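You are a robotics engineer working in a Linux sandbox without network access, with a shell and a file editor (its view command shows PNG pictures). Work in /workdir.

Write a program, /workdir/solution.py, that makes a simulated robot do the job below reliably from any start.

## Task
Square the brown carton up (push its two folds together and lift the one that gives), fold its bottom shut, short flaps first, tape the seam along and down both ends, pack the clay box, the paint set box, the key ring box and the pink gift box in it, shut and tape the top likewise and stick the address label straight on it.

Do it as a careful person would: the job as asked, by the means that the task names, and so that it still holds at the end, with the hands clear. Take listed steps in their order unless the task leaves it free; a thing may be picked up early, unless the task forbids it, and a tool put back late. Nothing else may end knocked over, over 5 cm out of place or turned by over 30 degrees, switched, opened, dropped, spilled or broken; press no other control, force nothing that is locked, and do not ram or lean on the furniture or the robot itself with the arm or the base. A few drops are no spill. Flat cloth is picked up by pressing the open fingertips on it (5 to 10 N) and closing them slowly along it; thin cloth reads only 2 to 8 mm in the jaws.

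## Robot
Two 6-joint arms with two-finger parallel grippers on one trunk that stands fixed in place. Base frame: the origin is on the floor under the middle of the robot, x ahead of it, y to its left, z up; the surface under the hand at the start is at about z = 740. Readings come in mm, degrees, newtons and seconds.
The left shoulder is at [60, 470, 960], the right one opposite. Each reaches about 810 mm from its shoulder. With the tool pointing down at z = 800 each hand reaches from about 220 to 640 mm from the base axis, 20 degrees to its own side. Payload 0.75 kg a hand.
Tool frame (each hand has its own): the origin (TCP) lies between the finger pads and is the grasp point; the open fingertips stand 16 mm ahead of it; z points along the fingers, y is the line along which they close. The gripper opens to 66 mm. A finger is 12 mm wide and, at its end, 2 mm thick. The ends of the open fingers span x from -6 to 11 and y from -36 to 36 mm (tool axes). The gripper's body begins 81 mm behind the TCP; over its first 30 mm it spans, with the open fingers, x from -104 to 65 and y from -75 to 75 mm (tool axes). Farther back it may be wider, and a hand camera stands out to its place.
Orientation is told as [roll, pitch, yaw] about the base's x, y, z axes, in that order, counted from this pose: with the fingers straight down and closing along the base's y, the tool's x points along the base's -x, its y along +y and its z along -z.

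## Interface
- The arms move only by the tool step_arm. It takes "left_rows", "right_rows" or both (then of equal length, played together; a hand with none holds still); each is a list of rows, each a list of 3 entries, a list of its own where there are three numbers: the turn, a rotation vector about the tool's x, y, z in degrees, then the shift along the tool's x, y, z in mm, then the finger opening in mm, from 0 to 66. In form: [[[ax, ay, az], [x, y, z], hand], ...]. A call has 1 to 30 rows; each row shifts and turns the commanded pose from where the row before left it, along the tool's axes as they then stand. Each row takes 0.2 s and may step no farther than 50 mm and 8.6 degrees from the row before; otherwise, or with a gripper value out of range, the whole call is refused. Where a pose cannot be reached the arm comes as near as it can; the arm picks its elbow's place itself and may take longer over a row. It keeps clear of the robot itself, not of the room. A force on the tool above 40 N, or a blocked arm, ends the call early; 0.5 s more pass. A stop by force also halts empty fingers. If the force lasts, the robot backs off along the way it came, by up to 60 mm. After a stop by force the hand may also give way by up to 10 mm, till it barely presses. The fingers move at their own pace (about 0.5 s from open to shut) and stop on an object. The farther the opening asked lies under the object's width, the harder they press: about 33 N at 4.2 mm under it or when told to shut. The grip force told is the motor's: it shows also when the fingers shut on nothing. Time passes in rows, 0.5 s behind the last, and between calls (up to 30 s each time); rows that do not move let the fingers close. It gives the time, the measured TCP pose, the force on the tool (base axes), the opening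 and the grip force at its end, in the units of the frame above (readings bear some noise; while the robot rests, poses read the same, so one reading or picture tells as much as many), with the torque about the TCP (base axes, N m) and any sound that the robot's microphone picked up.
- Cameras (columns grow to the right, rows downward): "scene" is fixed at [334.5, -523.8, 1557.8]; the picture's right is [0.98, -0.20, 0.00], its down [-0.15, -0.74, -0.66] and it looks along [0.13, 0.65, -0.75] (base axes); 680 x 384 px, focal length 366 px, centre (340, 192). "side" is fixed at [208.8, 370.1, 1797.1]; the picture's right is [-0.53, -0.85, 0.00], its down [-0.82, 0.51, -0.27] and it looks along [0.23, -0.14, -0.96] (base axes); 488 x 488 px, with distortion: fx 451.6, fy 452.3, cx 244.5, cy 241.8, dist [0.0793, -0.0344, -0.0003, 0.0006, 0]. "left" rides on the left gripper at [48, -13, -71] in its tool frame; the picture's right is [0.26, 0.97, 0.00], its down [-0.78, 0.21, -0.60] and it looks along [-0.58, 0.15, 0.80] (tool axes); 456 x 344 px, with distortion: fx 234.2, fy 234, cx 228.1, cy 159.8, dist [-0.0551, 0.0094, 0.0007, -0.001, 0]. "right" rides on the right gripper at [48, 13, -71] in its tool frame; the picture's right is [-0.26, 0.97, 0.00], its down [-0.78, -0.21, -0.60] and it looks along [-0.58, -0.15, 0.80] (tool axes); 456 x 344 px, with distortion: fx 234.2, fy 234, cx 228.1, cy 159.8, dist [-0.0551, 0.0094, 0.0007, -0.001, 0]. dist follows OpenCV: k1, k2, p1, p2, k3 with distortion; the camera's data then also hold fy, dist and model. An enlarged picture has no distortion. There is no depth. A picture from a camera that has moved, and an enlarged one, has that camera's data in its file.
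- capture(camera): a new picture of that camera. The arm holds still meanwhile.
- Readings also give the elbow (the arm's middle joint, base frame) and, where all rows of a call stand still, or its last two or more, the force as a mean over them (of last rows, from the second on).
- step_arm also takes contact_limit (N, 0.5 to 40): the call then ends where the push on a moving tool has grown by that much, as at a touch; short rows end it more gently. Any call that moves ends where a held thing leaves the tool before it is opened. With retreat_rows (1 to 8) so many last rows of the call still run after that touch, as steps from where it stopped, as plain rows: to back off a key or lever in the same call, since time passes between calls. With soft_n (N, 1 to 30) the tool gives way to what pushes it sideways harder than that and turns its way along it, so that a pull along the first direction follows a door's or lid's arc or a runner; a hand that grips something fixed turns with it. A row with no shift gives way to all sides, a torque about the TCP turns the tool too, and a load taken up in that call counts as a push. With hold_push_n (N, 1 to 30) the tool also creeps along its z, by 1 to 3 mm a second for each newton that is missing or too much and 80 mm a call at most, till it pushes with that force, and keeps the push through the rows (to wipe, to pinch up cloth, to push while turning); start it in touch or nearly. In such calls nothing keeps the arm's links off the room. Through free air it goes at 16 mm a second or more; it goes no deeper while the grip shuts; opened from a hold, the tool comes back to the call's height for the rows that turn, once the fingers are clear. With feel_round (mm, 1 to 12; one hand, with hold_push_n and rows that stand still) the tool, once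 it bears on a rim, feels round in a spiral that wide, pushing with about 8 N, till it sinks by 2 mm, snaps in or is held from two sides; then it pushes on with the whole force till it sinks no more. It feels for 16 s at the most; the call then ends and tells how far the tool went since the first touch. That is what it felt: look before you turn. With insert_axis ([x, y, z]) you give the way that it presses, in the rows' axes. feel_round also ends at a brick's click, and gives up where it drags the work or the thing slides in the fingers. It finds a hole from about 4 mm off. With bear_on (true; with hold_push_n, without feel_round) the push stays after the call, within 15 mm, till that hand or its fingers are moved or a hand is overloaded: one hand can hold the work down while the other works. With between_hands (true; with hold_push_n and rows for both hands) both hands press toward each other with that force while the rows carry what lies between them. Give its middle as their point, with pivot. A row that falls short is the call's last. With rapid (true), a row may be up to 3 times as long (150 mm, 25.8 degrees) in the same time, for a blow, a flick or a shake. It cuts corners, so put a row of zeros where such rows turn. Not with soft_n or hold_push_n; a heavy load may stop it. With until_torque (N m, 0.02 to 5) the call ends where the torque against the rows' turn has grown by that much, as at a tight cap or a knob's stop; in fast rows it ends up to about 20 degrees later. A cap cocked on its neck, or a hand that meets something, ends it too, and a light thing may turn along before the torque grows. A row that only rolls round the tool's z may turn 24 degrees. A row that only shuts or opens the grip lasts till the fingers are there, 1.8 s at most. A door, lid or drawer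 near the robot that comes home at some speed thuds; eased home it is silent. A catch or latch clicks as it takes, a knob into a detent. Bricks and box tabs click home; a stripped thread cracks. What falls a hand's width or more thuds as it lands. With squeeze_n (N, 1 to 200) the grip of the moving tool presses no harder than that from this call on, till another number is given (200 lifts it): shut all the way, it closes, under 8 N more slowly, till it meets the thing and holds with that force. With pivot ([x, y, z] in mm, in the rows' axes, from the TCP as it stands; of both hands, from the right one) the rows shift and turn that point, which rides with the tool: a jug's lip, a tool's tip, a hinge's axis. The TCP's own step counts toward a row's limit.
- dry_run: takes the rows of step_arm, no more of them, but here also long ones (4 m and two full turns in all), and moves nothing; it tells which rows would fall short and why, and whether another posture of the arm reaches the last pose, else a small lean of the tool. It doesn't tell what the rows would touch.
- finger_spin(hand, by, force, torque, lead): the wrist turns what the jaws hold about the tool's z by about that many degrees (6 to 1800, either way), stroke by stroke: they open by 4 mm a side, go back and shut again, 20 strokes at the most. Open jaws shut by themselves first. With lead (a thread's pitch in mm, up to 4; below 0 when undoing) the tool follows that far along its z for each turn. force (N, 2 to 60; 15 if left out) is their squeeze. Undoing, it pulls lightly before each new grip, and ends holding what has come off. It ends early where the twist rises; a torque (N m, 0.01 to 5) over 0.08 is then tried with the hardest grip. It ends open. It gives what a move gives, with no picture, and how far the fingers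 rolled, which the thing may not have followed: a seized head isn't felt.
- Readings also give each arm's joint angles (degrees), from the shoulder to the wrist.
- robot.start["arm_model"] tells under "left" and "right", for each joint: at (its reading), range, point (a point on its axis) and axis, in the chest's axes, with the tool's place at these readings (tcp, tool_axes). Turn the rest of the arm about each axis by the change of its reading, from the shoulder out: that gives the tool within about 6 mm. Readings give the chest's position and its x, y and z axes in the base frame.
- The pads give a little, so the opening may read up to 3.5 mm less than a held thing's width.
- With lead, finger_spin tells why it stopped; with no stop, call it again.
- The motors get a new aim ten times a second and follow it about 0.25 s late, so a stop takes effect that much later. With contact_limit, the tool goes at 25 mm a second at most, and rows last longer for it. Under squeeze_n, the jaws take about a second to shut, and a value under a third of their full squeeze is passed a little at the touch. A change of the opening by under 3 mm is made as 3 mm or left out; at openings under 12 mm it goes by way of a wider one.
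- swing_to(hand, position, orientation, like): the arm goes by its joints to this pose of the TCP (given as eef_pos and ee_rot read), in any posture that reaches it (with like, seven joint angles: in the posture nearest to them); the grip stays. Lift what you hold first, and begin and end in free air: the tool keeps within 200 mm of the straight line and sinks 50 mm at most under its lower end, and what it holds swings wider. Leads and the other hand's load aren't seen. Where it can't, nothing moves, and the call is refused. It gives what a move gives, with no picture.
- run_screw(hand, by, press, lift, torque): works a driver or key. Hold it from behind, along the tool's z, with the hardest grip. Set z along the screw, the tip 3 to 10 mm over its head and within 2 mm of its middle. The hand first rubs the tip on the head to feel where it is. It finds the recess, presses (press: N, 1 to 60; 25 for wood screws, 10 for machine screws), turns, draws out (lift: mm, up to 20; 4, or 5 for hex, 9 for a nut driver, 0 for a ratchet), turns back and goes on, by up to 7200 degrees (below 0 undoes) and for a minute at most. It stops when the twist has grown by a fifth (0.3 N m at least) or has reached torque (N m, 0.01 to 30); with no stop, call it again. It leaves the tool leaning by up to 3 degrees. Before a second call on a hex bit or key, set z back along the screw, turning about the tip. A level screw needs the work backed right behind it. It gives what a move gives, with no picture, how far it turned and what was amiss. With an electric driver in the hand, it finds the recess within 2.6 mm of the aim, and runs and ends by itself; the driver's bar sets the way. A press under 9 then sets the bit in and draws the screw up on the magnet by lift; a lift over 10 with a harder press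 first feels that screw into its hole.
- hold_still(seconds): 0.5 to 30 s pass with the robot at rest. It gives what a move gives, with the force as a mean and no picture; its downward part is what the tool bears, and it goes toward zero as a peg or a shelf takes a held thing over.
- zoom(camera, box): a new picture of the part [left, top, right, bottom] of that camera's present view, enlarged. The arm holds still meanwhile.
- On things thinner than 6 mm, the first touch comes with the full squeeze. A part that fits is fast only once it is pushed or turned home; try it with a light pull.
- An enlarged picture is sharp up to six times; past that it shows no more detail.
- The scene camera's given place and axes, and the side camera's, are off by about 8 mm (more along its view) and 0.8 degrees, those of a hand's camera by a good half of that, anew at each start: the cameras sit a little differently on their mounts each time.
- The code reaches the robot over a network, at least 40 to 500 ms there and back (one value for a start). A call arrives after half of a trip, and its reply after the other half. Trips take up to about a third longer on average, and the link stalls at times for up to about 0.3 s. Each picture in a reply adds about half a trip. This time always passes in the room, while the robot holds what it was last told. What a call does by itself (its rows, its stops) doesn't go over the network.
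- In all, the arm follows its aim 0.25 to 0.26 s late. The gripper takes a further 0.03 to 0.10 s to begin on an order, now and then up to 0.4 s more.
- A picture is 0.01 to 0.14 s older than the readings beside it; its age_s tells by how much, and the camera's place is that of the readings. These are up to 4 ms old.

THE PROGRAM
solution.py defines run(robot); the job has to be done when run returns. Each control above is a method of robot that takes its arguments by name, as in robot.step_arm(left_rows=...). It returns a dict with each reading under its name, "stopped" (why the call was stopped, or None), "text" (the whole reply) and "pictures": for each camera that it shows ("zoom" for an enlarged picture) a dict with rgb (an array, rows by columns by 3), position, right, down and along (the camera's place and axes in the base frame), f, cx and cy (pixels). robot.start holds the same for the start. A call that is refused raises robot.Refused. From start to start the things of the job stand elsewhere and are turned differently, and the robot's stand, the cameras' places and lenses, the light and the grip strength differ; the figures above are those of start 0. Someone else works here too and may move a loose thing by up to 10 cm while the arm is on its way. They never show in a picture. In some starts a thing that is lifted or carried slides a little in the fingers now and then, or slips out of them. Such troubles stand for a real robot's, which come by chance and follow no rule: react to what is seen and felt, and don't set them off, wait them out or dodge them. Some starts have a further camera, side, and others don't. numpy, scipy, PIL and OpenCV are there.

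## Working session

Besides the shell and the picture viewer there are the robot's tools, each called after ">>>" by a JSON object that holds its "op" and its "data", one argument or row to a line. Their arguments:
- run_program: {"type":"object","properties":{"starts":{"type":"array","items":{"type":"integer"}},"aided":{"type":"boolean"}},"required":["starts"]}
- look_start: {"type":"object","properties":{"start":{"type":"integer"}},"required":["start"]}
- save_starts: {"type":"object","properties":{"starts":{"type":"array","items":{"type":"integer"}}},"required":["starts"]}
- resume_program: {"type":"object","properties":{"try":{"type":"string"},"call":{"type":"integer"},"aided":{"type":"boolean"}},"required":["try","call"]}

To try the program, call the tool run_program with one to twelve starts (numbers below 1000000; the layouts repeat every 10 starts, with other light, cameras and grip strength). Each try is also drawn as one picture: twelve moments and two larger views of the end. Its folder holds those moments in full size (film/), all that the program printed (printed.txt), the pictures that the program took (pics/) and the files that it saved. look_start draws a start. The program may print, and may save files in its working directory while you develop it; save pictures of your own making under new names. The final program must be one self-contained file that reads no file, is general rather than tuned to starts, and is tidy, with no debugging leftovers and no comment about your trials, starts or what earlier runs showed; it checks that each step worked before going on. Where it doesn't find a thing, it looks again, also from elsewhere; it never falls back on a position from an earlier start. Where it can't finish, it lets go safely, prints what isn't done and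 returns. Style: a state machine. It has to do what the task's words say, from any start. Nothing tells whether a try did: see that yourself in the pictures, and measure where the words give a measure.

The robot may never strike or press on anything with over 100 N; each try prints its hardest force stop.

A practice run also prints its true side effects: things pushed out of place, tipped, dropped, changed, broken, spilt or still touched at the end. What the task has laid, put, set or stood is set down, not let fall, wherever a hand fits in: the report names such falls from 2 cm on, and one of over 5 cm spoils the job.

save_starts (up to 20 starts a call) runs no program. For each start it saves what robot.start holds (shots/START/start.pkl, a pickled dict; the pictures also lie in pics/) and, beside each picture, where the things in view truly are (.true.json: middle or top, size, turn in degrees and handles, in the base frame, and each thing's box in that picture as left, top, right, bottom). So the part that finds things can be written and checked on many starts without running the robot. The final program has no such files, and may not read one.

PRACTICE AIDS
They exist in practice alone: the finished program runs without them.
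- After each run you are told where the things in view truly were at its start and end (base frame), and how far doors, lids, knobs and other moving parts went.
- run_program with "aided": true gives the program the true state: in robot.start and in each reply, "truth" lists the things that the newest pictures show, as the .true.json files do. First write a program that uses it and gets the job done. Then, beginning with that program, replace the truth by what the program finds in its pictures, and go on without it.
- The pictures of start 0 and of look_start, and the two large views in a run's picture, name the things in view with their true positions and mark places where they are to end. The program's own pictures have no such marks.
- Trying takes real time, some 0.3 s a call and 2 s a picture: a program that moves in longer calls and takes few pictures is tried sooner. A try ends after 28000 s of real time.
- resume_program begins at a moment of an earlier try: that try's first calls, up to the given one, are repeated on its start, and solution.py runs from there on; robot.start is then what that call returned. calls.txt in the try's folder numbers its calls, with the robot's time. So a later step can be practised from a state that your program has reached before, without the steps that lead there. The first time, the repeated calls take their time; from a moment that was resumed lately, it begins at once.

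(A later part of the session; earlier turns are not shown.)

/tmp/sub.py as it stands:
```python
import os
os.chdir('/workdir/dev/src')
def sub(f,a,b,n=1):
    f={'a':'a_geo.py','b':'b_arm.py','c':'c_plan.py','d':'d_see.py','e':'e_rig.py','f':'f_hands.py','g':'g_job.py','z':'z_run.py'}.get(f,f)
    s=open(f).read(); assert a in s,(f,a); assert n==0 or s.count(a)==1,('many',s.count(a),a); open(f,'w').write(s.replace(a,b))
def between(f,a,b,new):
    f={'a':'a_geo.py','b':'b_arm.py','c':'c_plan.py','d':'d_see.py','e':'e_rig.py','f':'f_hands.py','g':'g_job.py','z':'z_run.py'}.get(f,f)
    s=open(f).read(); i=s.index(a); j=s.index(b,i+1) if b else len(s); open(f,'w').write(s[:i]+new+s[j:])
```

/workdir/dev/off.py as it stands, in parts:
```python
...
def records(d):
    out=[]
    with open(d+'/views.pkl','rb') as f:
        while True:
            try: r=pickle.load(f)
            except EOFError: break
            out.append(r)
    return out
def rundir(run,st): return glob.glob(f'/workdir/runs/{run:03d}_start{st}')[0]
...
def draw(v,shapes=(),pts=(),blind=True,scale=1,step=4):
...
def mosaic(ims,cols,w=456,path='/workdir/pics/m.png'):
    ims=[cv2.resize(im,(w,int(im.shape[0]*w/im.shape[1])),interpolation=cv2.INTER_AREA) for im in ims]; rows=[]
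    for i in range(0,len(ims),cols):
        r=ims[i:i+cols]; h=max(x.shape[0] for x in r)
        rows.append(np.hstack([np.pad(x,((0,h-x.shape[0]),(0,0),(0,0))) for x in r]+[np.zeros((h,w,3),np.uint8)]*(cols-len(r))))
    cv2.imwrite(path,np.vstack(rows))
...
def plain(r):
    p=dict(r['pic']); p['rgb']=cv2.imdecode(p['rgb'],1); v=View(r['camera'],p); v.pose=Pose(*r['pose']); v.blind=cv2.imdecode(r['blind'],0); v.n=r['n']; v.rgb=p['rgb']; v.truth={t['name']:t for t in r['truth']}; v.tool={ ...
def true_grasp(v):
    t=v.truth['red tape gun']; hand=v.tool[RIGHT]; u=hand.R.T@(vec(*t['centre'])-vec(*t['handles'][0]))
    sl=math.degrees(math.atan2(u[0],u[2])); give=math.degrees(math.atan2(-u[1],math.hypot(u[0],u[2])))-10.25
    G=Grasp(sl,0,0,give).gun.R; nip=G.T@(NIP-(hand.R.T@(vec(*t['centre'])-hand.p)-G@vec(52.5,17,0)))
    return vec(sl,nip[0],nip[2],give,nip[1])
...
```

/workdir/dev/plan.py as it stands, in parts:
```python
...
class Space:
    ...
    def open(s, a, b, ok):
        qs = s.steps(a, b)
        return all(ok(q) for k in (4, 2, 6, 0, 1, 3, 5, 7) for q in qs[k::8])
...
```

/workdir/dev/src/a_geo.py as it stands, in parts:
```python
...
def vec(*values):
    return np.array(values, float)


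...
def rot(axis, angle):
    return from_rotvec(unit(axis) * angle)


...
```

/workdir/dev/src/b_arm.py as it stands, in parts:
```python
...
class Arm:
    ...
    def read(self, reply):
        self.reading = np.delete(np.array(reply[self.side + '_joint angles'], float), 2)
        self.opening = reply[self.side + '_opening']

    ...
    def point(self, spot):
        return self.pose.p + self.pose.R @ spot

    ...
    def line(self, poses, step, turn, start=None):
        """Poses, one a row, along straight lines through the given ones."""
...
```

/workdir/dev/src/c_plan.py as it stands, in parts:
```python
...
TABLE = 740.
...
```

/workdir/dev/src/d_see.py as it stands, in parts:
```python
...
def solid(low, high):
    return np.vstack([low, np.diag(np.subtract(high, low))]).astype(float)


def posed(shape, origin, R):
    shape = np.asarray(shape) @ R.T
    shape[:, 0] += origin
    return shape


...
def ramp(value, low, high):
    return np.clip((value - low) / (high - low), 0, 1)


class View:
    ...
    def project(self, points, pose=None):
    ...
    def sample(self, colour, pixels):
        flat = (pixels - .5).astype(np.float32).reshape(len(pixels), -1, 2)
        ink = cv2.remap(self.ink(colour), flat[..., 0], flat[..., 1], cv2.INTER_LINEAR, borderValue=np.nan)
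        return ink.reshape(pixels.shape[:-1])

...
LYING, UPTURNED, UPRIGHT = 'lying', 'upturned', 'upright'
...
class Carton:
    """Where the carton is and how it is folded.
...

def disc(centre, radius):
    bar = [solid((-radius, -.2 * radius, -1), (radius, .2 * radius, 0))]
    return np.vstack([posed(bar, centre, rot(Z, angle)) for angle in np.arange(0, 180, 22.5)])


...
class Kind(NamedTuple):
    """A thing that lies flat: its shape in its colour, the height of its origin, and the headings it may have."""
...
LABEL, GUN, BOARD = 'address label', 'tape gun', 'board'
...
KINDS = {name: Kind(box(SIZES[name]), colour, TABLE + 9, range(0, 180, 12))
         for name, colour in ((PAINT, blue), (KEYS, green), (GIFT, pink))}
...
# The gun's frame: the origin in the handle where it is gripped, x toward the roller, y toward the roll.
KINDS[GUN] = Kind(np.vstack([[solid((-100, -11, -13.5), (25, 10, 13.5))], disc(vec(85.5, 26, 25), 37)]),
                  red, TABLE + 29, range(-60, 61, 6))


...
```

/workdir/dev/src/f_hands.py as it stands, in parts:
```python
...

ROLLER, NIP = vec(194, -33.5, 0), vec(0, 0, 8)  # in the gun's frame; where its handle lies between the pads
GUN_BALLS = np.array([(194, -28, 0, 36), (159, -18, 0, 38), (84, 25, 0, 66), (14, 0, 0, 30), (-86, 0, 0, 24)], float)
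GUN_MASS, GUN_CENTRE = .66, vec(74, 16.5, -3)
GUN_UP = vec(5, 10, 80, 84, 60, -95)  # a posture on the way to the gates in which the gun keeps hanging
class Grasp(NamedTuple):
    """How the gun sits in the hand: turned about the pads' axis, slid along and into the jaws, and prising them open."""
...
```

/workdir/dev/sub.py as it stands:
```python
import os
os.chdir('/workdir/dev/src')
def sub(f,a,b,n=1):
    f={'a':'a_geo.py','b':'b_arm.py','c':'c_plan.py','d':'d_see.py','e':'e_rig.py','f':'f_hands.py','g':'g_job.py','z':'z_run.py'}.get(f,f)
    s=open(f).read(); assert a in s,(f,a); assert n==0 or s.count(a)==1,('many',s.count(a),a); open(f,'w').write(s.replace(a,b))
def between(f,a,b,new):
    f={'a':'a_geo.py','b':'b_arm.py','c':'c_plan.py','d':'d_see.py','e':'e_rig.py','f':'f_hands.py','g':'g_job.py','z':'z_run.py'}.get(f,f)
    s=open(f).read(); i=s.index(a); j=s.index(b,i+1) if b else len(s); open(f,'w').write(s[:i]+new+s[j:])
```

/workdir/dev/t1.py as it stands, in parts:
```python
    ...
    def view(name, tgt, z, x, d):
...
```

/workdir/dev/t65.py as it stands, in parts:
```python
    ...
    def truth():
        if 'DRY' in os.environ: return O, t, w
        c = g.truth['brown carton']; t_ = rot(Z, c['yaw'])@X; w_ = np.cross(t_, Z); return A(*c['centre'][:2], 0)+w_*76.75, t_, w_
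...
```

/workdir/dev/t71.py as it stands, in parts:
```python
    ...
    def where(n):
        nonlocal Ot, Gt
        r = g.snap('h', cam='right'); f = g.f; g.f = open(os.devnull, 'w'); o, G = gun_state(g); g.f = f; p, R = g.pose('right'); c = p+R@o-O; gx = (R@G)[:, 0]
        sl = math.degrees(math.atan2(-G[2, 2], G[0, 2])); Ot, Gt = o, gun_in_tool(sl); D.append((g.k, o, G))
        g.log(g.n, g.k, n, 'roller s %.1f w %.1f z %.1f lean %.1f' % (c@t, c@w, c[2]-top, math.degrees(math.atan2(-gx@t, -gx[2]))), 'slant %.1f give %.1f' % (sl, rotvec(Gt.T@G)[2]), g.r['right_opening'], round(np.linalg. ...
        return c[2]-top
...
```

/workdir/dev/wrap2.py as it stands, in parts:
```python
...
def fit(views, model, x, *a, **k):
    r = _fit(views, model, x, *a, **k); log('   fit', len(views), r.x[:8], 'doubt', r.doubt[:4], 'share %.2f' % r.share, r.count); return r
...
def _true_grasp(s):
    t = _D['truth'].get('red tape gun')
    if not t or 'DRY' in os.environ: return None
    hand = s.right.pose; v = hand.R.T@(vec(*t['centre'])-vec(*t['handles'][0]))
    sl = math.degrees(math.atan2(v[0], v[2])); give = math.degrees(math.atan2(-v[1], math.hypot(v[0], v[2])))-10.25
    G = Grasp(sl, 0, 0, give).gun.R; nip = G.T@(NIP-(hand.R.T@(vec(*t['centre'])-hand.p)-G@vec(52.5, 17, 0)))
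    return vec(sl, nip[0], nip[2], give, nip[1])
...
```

View /workdir/pics/m.png

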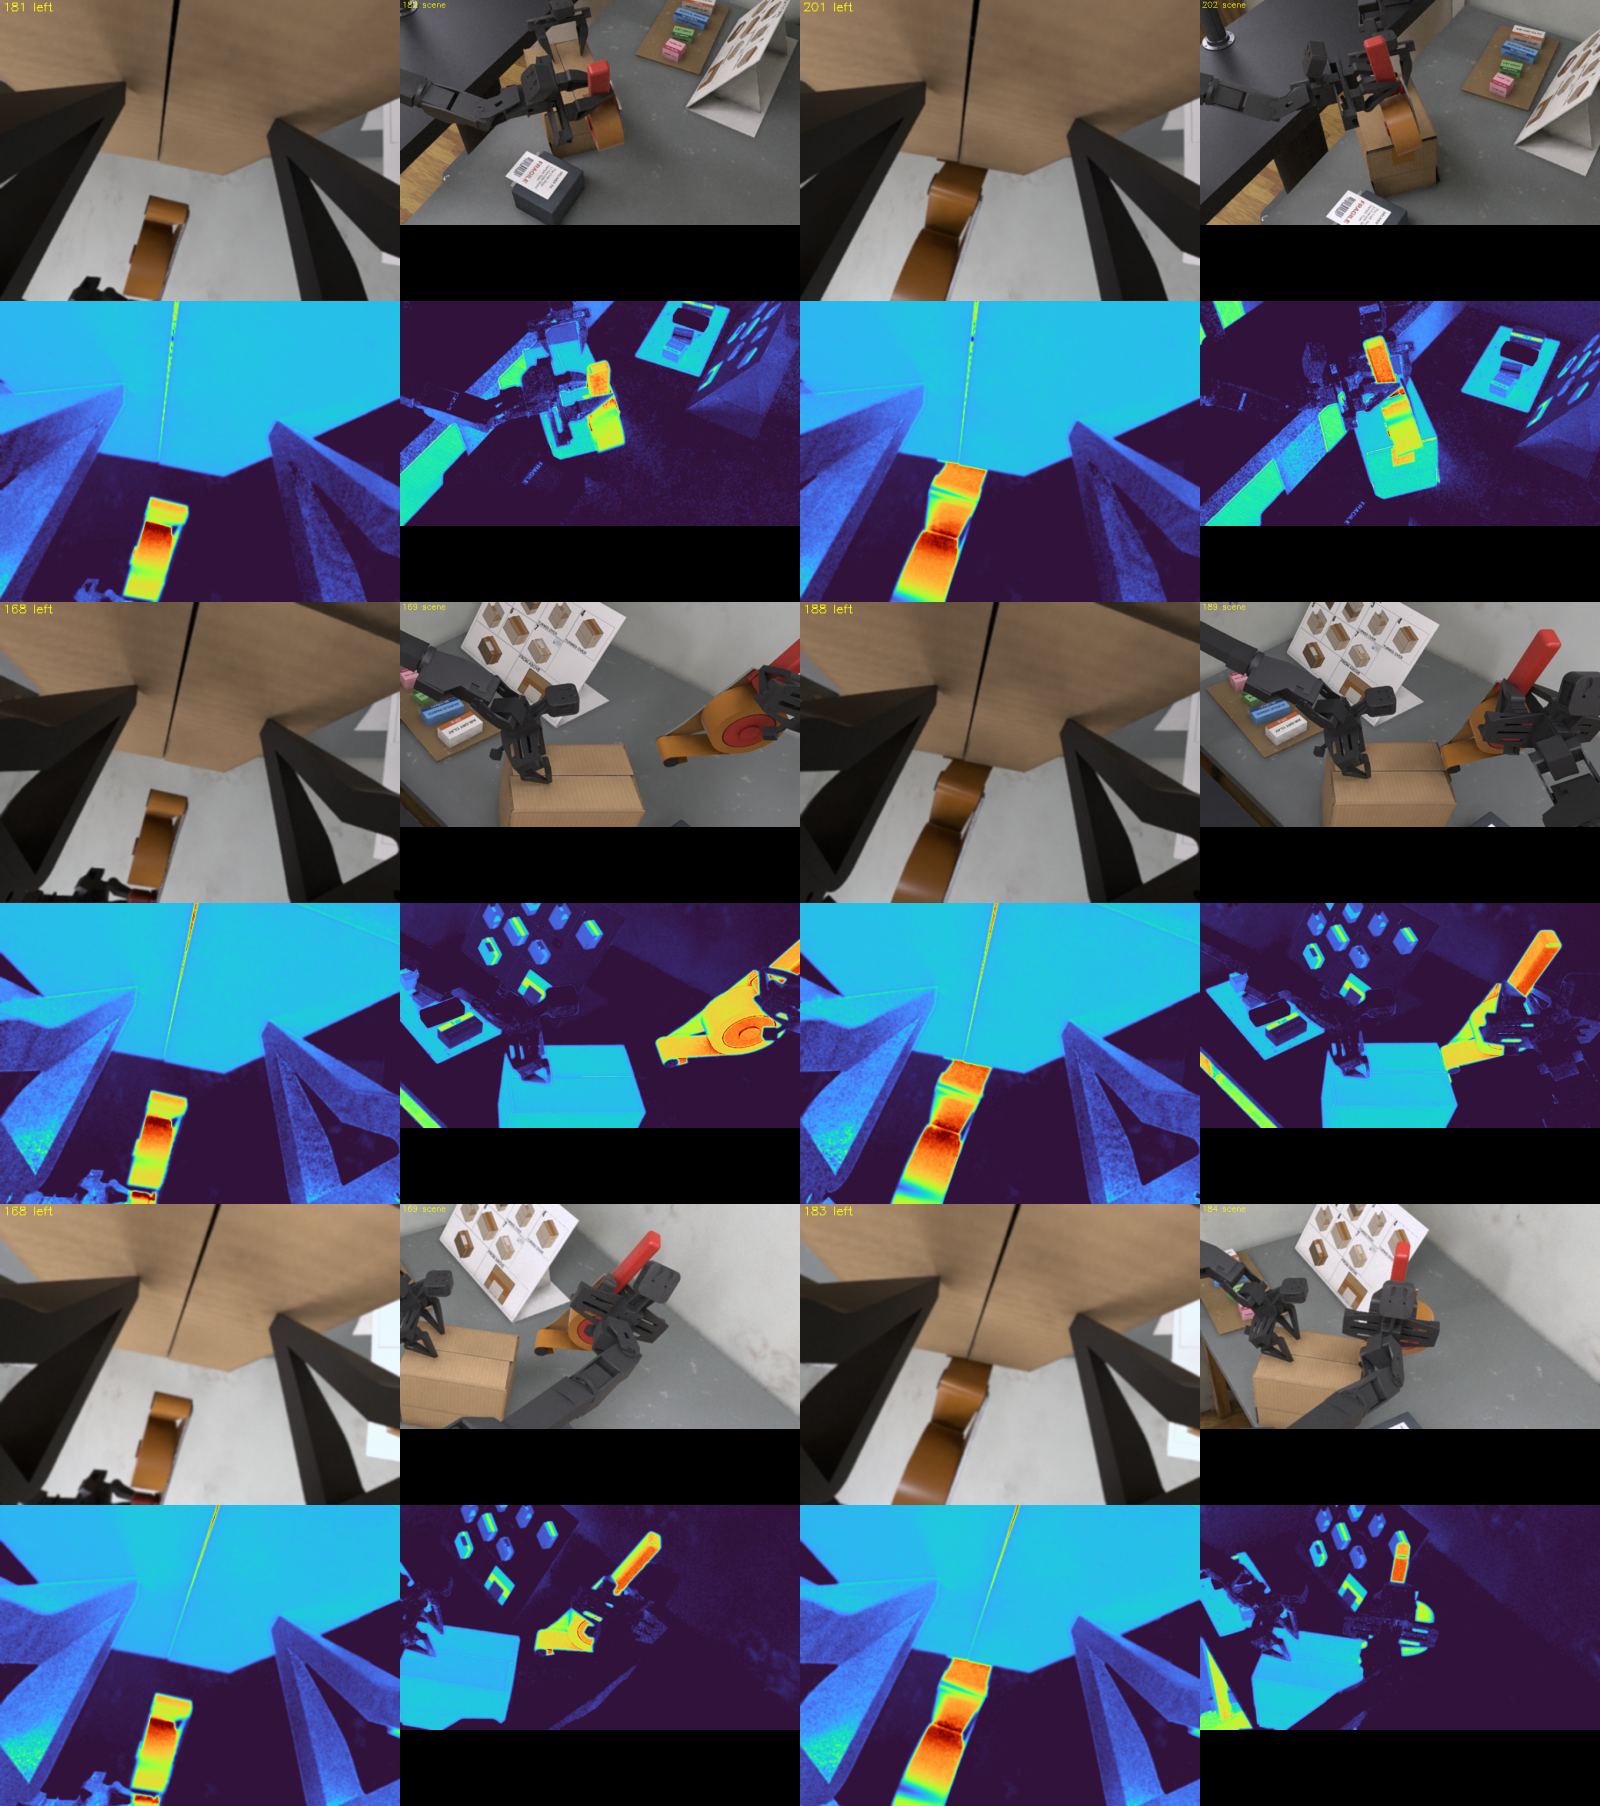

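```bash
cd /workdir/dev; cat > /tmp/g3.py <<'EOF'
exec(open('/workdir/dev/off.py').read())
ims=[]
for d in [rundir(95,s) for s in (20,25)]:
    R=[r for r in records(d) if r['state'] in ('survey','fetch_gun') and r['camera']=='right']
    for r in R:
        v=plain(r); t=v.truth.get('red tape gun')
        if not t: continue
        G=rot(Z,t['yaw']); o=vec(*t['centre'])-G@vec(52.5,17,0); 
        print(v.n,t['centre'],t['yaw'],t['size'],t['handles'])
        gx,gy=np.meshgrid(np.arange(-110,230,.5),np.arange(100,-70,-.5))
        P=o+np.stack([gx,gy,gx*0+24],-1)@G.T
        u=(v.project(P)-.5).astype(np.float32); im=cv2.remap(v.rgb[...,::-1].copy(),u[...,0],u[...,1],cv2.INTER_CUBIC)
        for x in range(-100,230,20): cv2.line(im,((x+110)*2,0),((x+110)*2,400),(0,255,0) if x%100==0 else (120,160,120),1)
        for y in range(-60,100,20): cv2.line(im,(0,(100-y)*2),(700,(100-y)*2),(0,255,0) if y==0 else (120,160,120),1)
        ims.append(im)
mosaic(ims[:8],2,800)
EOF
python /tmp/g3.py
```

```text
57 [455.0, -405.0, 769.0] 0.0 [307.0, 125.0, 58.0] [[361.0, -422.0, 769.0]]
59 [455.0, -405.0, 769.0] 0.0 [307.0, 125.0, 58.0] [[361.0, -422.0, 769.0]]
61 [455.0, -405.0, 769.0] 0.0 [307.0, 125.0, 58.0] [[361.0, -422.0, 769.0]]
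56 [505.0, -405.0, 769.0] 0.0 [307.0, 125.0, 58.0] [[411.0, -422.0, 769.0]]
58 [505.0, -405.0, 769.0] 0.0 [307.0, 125.0, 58.0] [[411.0, -422.0, 769.0]]
60 [505.0, -405.0, 769.0] 0.0 [307.0, 125.0, 58.0] [[411.0, -422.0, 769.0]]
```

View /workdir/pics/m.png

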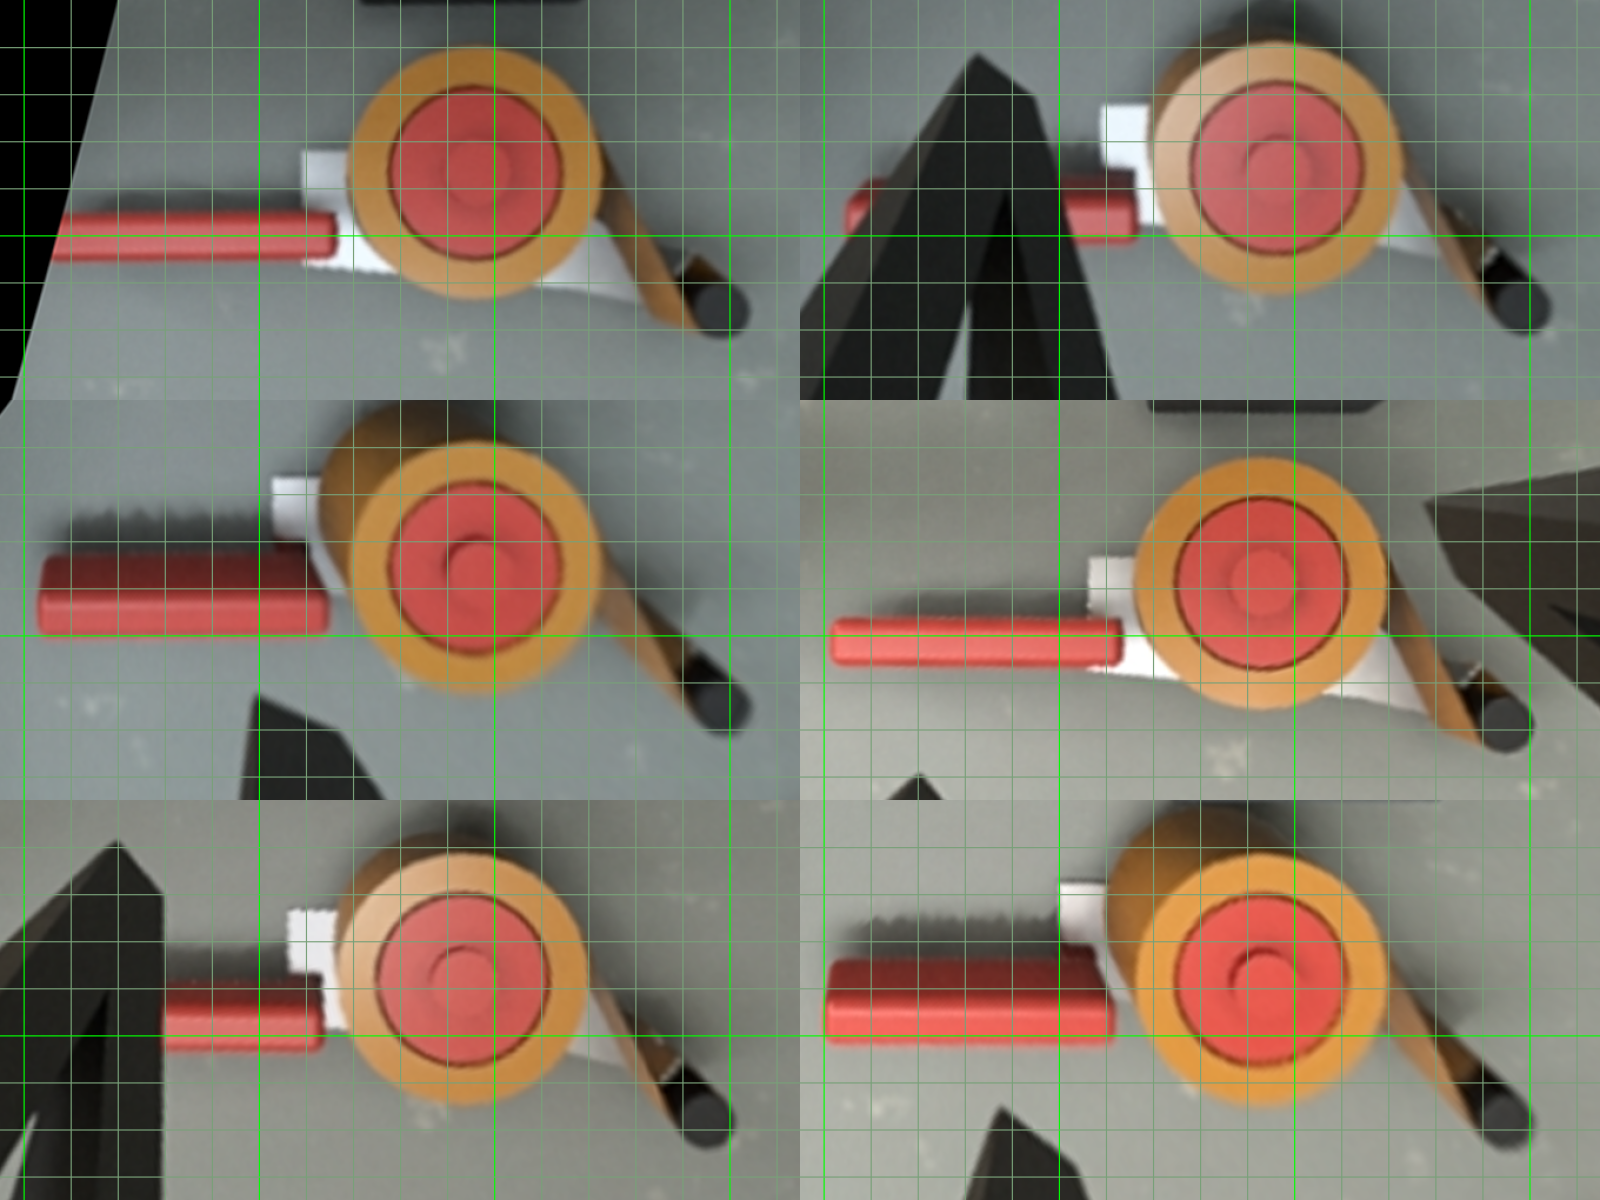

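```bash
cd /workdir/dev; python - <<'EOF'
exec(open('/workdir/dev/sub.py').read())
sub('d', '''def disc(centre, radius):
    bar = [solid((-radius, -.2 * radius, -1), (radius, .2 * radius, 0))]
''', '''def amber(view):
    return np.where(view.light < 22, np.nan, ramp(view.red - view.blue, .23, .31))


def disc(centre, radius, thickness=1):
    bar = [solid((-radius, -.2 * radius, -thickness), (radius, .2 * radius, 0))]
''')
sub('d', '''KINDS[GUN] = Kind(np.vstack([[solid((-100, -11, -13.5), (25, 10, 13.5))], disc(vec(85.5, 26, 25), 37)]),
                  red, TABLE + 29, range(-60, 61, 6))
''', '''HANDLE, ROLLER = solid((-100, -11, -13.5), (25, 10, 13.5)), vec(190, -33.5, 0)
KINDS[GUN] = Kind(np.vstack([[HANDLE], disc(vec(85.5, 26, 25), 37)]), red, TABLE + 29, range(-60, 61, 6))
HANDLE_AND_TAPE = np.vstack([[HANDLE, [(133, 51, -24), (46, -90, 0), (0, 0, 48), (1, .5, 0)]],
                             disc(vec(85.5, 26, 24), 53.5, 48), disc(ROLLER + Z * 24, 12, 48)])
''')
sub('f', "ROLLER, NIP = vec(194, -33.5, 0), vec(0, 0, 8)  # in the gun's frame; where its handle lies between the pads", "NIP = vec(0, 0, 8)  # where the gun's handle lies between the pads")
sub('f', "[(194, -28, 0, 36), (159, -18, 0, 38)", "[(190, -28, 0, 36), (157, -18, 0, 38)")
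sub('f', "vec(74, 16.5, -3)", "vec(70, 16.5, -3)")
sub('../wrap2.py', "vec(52.5, 17, 0)", "vec(48.5, 17, 0)")
sub('../off.py', "vec(52.5,17,0)", "vec(48.5,17,0)")
EOF
cat > /tmp/g4.py <<'EOF'
exec(open('/workdir/dev/off.py').read())
ims=[]
def brightness(view): return view.light
def seam(view,carton):
    s,w=np.arange(-100,21,6.),np.arange(-30,30.1,.5)
    light=view.sample(brightness,view.project(carton.point(0,0,carton.top)+s[:,None,None]*carton.t+w[:,None]*carton.w))
    light=np.nan_to_num(light/np.nanmedian(light,1)[:,None],nan=1)
    return s,w[light.argmin(1)],light.min(1)
for st in (20,22,25):
    d=rundir(95,st)
    R=[r for r in records(d) if r['state'] in ('tape_first_end','tape_seam','return_gun')]
    V=[plain(r) for r in R]
    for v in V:
        if v.camera!='left' or v.state=='return_gun': continue
        hand=v.tool[RIGHT]; vs=[u for u in V if u.state==v.state and u.camera!='right']
        t=true_grasp([u for u in V if u.state==v.state and 'red tape gun' in u.truth][0])
        def model(x):
            gun=Grasp(*x).gun; return posed(HANDLE_AND_TAPE,hand.p+hand.R@gun.p,hand.R@gun.R)
        T={k:x for u in V if u.state==v.state for k,x in u.truth.items()}
        yaw=T['brown carton']['yaw']+180; cc=T['brown carton inside top']['centre'] if 'brown carton inside top' in T else None
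        fw,bw=[vec(*T[k]['centre']) for k in ('brown carton front bottom flap','brown carton back bottom flap')]
        c=Carton(UPTURNED,*((fw+bw)/2)[:2],yaw)
        G=Grasp(*t[:4]); pt=hand.p+hand.R@(G.point(ROLLER)+G.gun.R@(-Y*t[4]))-c.centre
        s,w,dark=seam(v,c); ok=dark<.75; line=np.polyfit(s[ok],w[ok],1)
        print(st,v.n,'true',t,'roller s,w,z',vec(pt@c.t,pt@c.w,pt[2]-c.top),'seam w(-110),w(0),w(110)',np.polyval(line,[-110,0,110]),ok.sum(),np.std(np.polyval(line,s[ok])-w[ok]).round(2),dark[ok].mean().round(2))
        for name,views in (('left',[v]),('all',vs)):
            t0=time.time(); f=fit(views,model,Grasp(),(6,8,4,1),amber,(25,16,9,5,3,3),step=4)
            p=hand.p+hand.R@Grasp(*f.x).point(ROLLER)-c.centre
            print('    ',name,f.x,f.doubt,'%.2f'%f.share,f.count,'roller',vec(p@c.t,p@c.w,p[2]-c.top),'%.1fs'%(time.time()-t0))
        ims+=[draw(u,[model(f.x)],scale=1.2,step=2) for u in vs[:2]]
mosaic(ims,4,480)
EOF
python /tmp/g4.py
```

```text
20 181 true [ 81.23  -1.26 -15.5   -0.36   3.12] roller s,w,z [-159.73   24.71   45.88] seam w(-110),w(0),w(110) [4.33 3.6  2.87] 18 0.13 0.42
     left [82.55  1.47 -7.62  0.32] [0.23 1.34 0.63 0.79] 0.74 234 roller [-165.78   27.99   46.7 ] 0.1s
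     all [ 81.46  -3.98 -13.06  -0.31] [0.11 0.42 0.3  0.21] 0.57 426 roller [-161.95   26.62   42.35] 0.4s
20 201 true [ 83.68  -4.67 -15.42   0.2    3.06] roller s,w,z [-108.3     4.46   29.6 ] seam w(-110),w(0),w(110) [4.64 3.75 2.85] 21 0.2 0.4
     left [ 83.55 -15.14 -11.94   1.08] [0.49 1.15 1.43 0.75] 0.72 145 roller [-114.45    9.91   19.23] 0.1s
     all [ 83.53 -11.82 -13.25   0.64] [0.12 0.89 0.37 0.2 ] 0.50 354 roller [-112.85    8.15   22.59] 0.4s
22 168 true [82.64 -1.67 -9.91  0.55  4.93] roller s,w,z [-160.71   18.95   43.17] seam w(-110),w(0),w(110) [1.07 1.86 2.65] 18 0.17 0.45
     left [84.08 -4.43 -6.04 -0.17] [0.16 1.07 0.39 0.65] 0.69 463 roller [-162.32   18.01   40.3 ] 0.1s
     all [83.1  -4.04 -9.31 -0.05] [0.1  0.35 0.28 0.17] 0.57 448 roller [-162.76   18.06   40.33] 0.4s
22 188 true [ 83.    -2.51 -11.55   1.24   3.6 ] roller s,w,z [-109.78    4.55   31.43] seam w(-110),w(0),w(110) [1.33 2.12 2.92] 21 0.18 0.46
     left [ 83.13 -14.39 -10.28   0.81] [0.44 1.22 1.19 0.79] 0.59 128 roller [-112.03    7.24   20.15] 0.1s
     all [ 83.23  -6.27 -10.84   0.65] [0.18 0.56 0.5  0.11] 0.50 282 roller [-111.42    5.01   28.13] 0.4s
25 168 true [83.35 -0.62 -6.66  0.54  6.48] roller s,w,z [-160.6    17.94   46.07] seam w(-110),w(0),w(110) [-2.48 -1.19  0.09] 18 0.18 0.59
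     left [84.48 -2.64 -3.59  0.27] [0.23 1.17 0.64 0.7 ] 0.72 223 roller [-165.24   17.18   42.54] 0.1s
     all [82.98 -3.59 -8.94 -0.34] [0.12 0.45 0.34 0.09] 0.57 328 roller [-163.04   16.96   42.53] 0.4s
25 183 true [83.53 -0.97 -8.07  1.11  5.96] roller s,w,z [-107.02    2.5    30.62] seam w(-110),w(0),w(110) [-2.27 -0.83  0.61] 21 0.2 0.57
     left [ 82.56 -17.2  -12.16   0.46] [0.38 0.88 1.12 0.69] 0.62 137 roller [-110.8     4.66   14.79] 0.1s
     all [ 82.44 -19.95 -12.24   0.04] [0.22 0.68 0.58 0.08] 0.47 274 roller [-109.3     5.49   12.37] 0.3s
```

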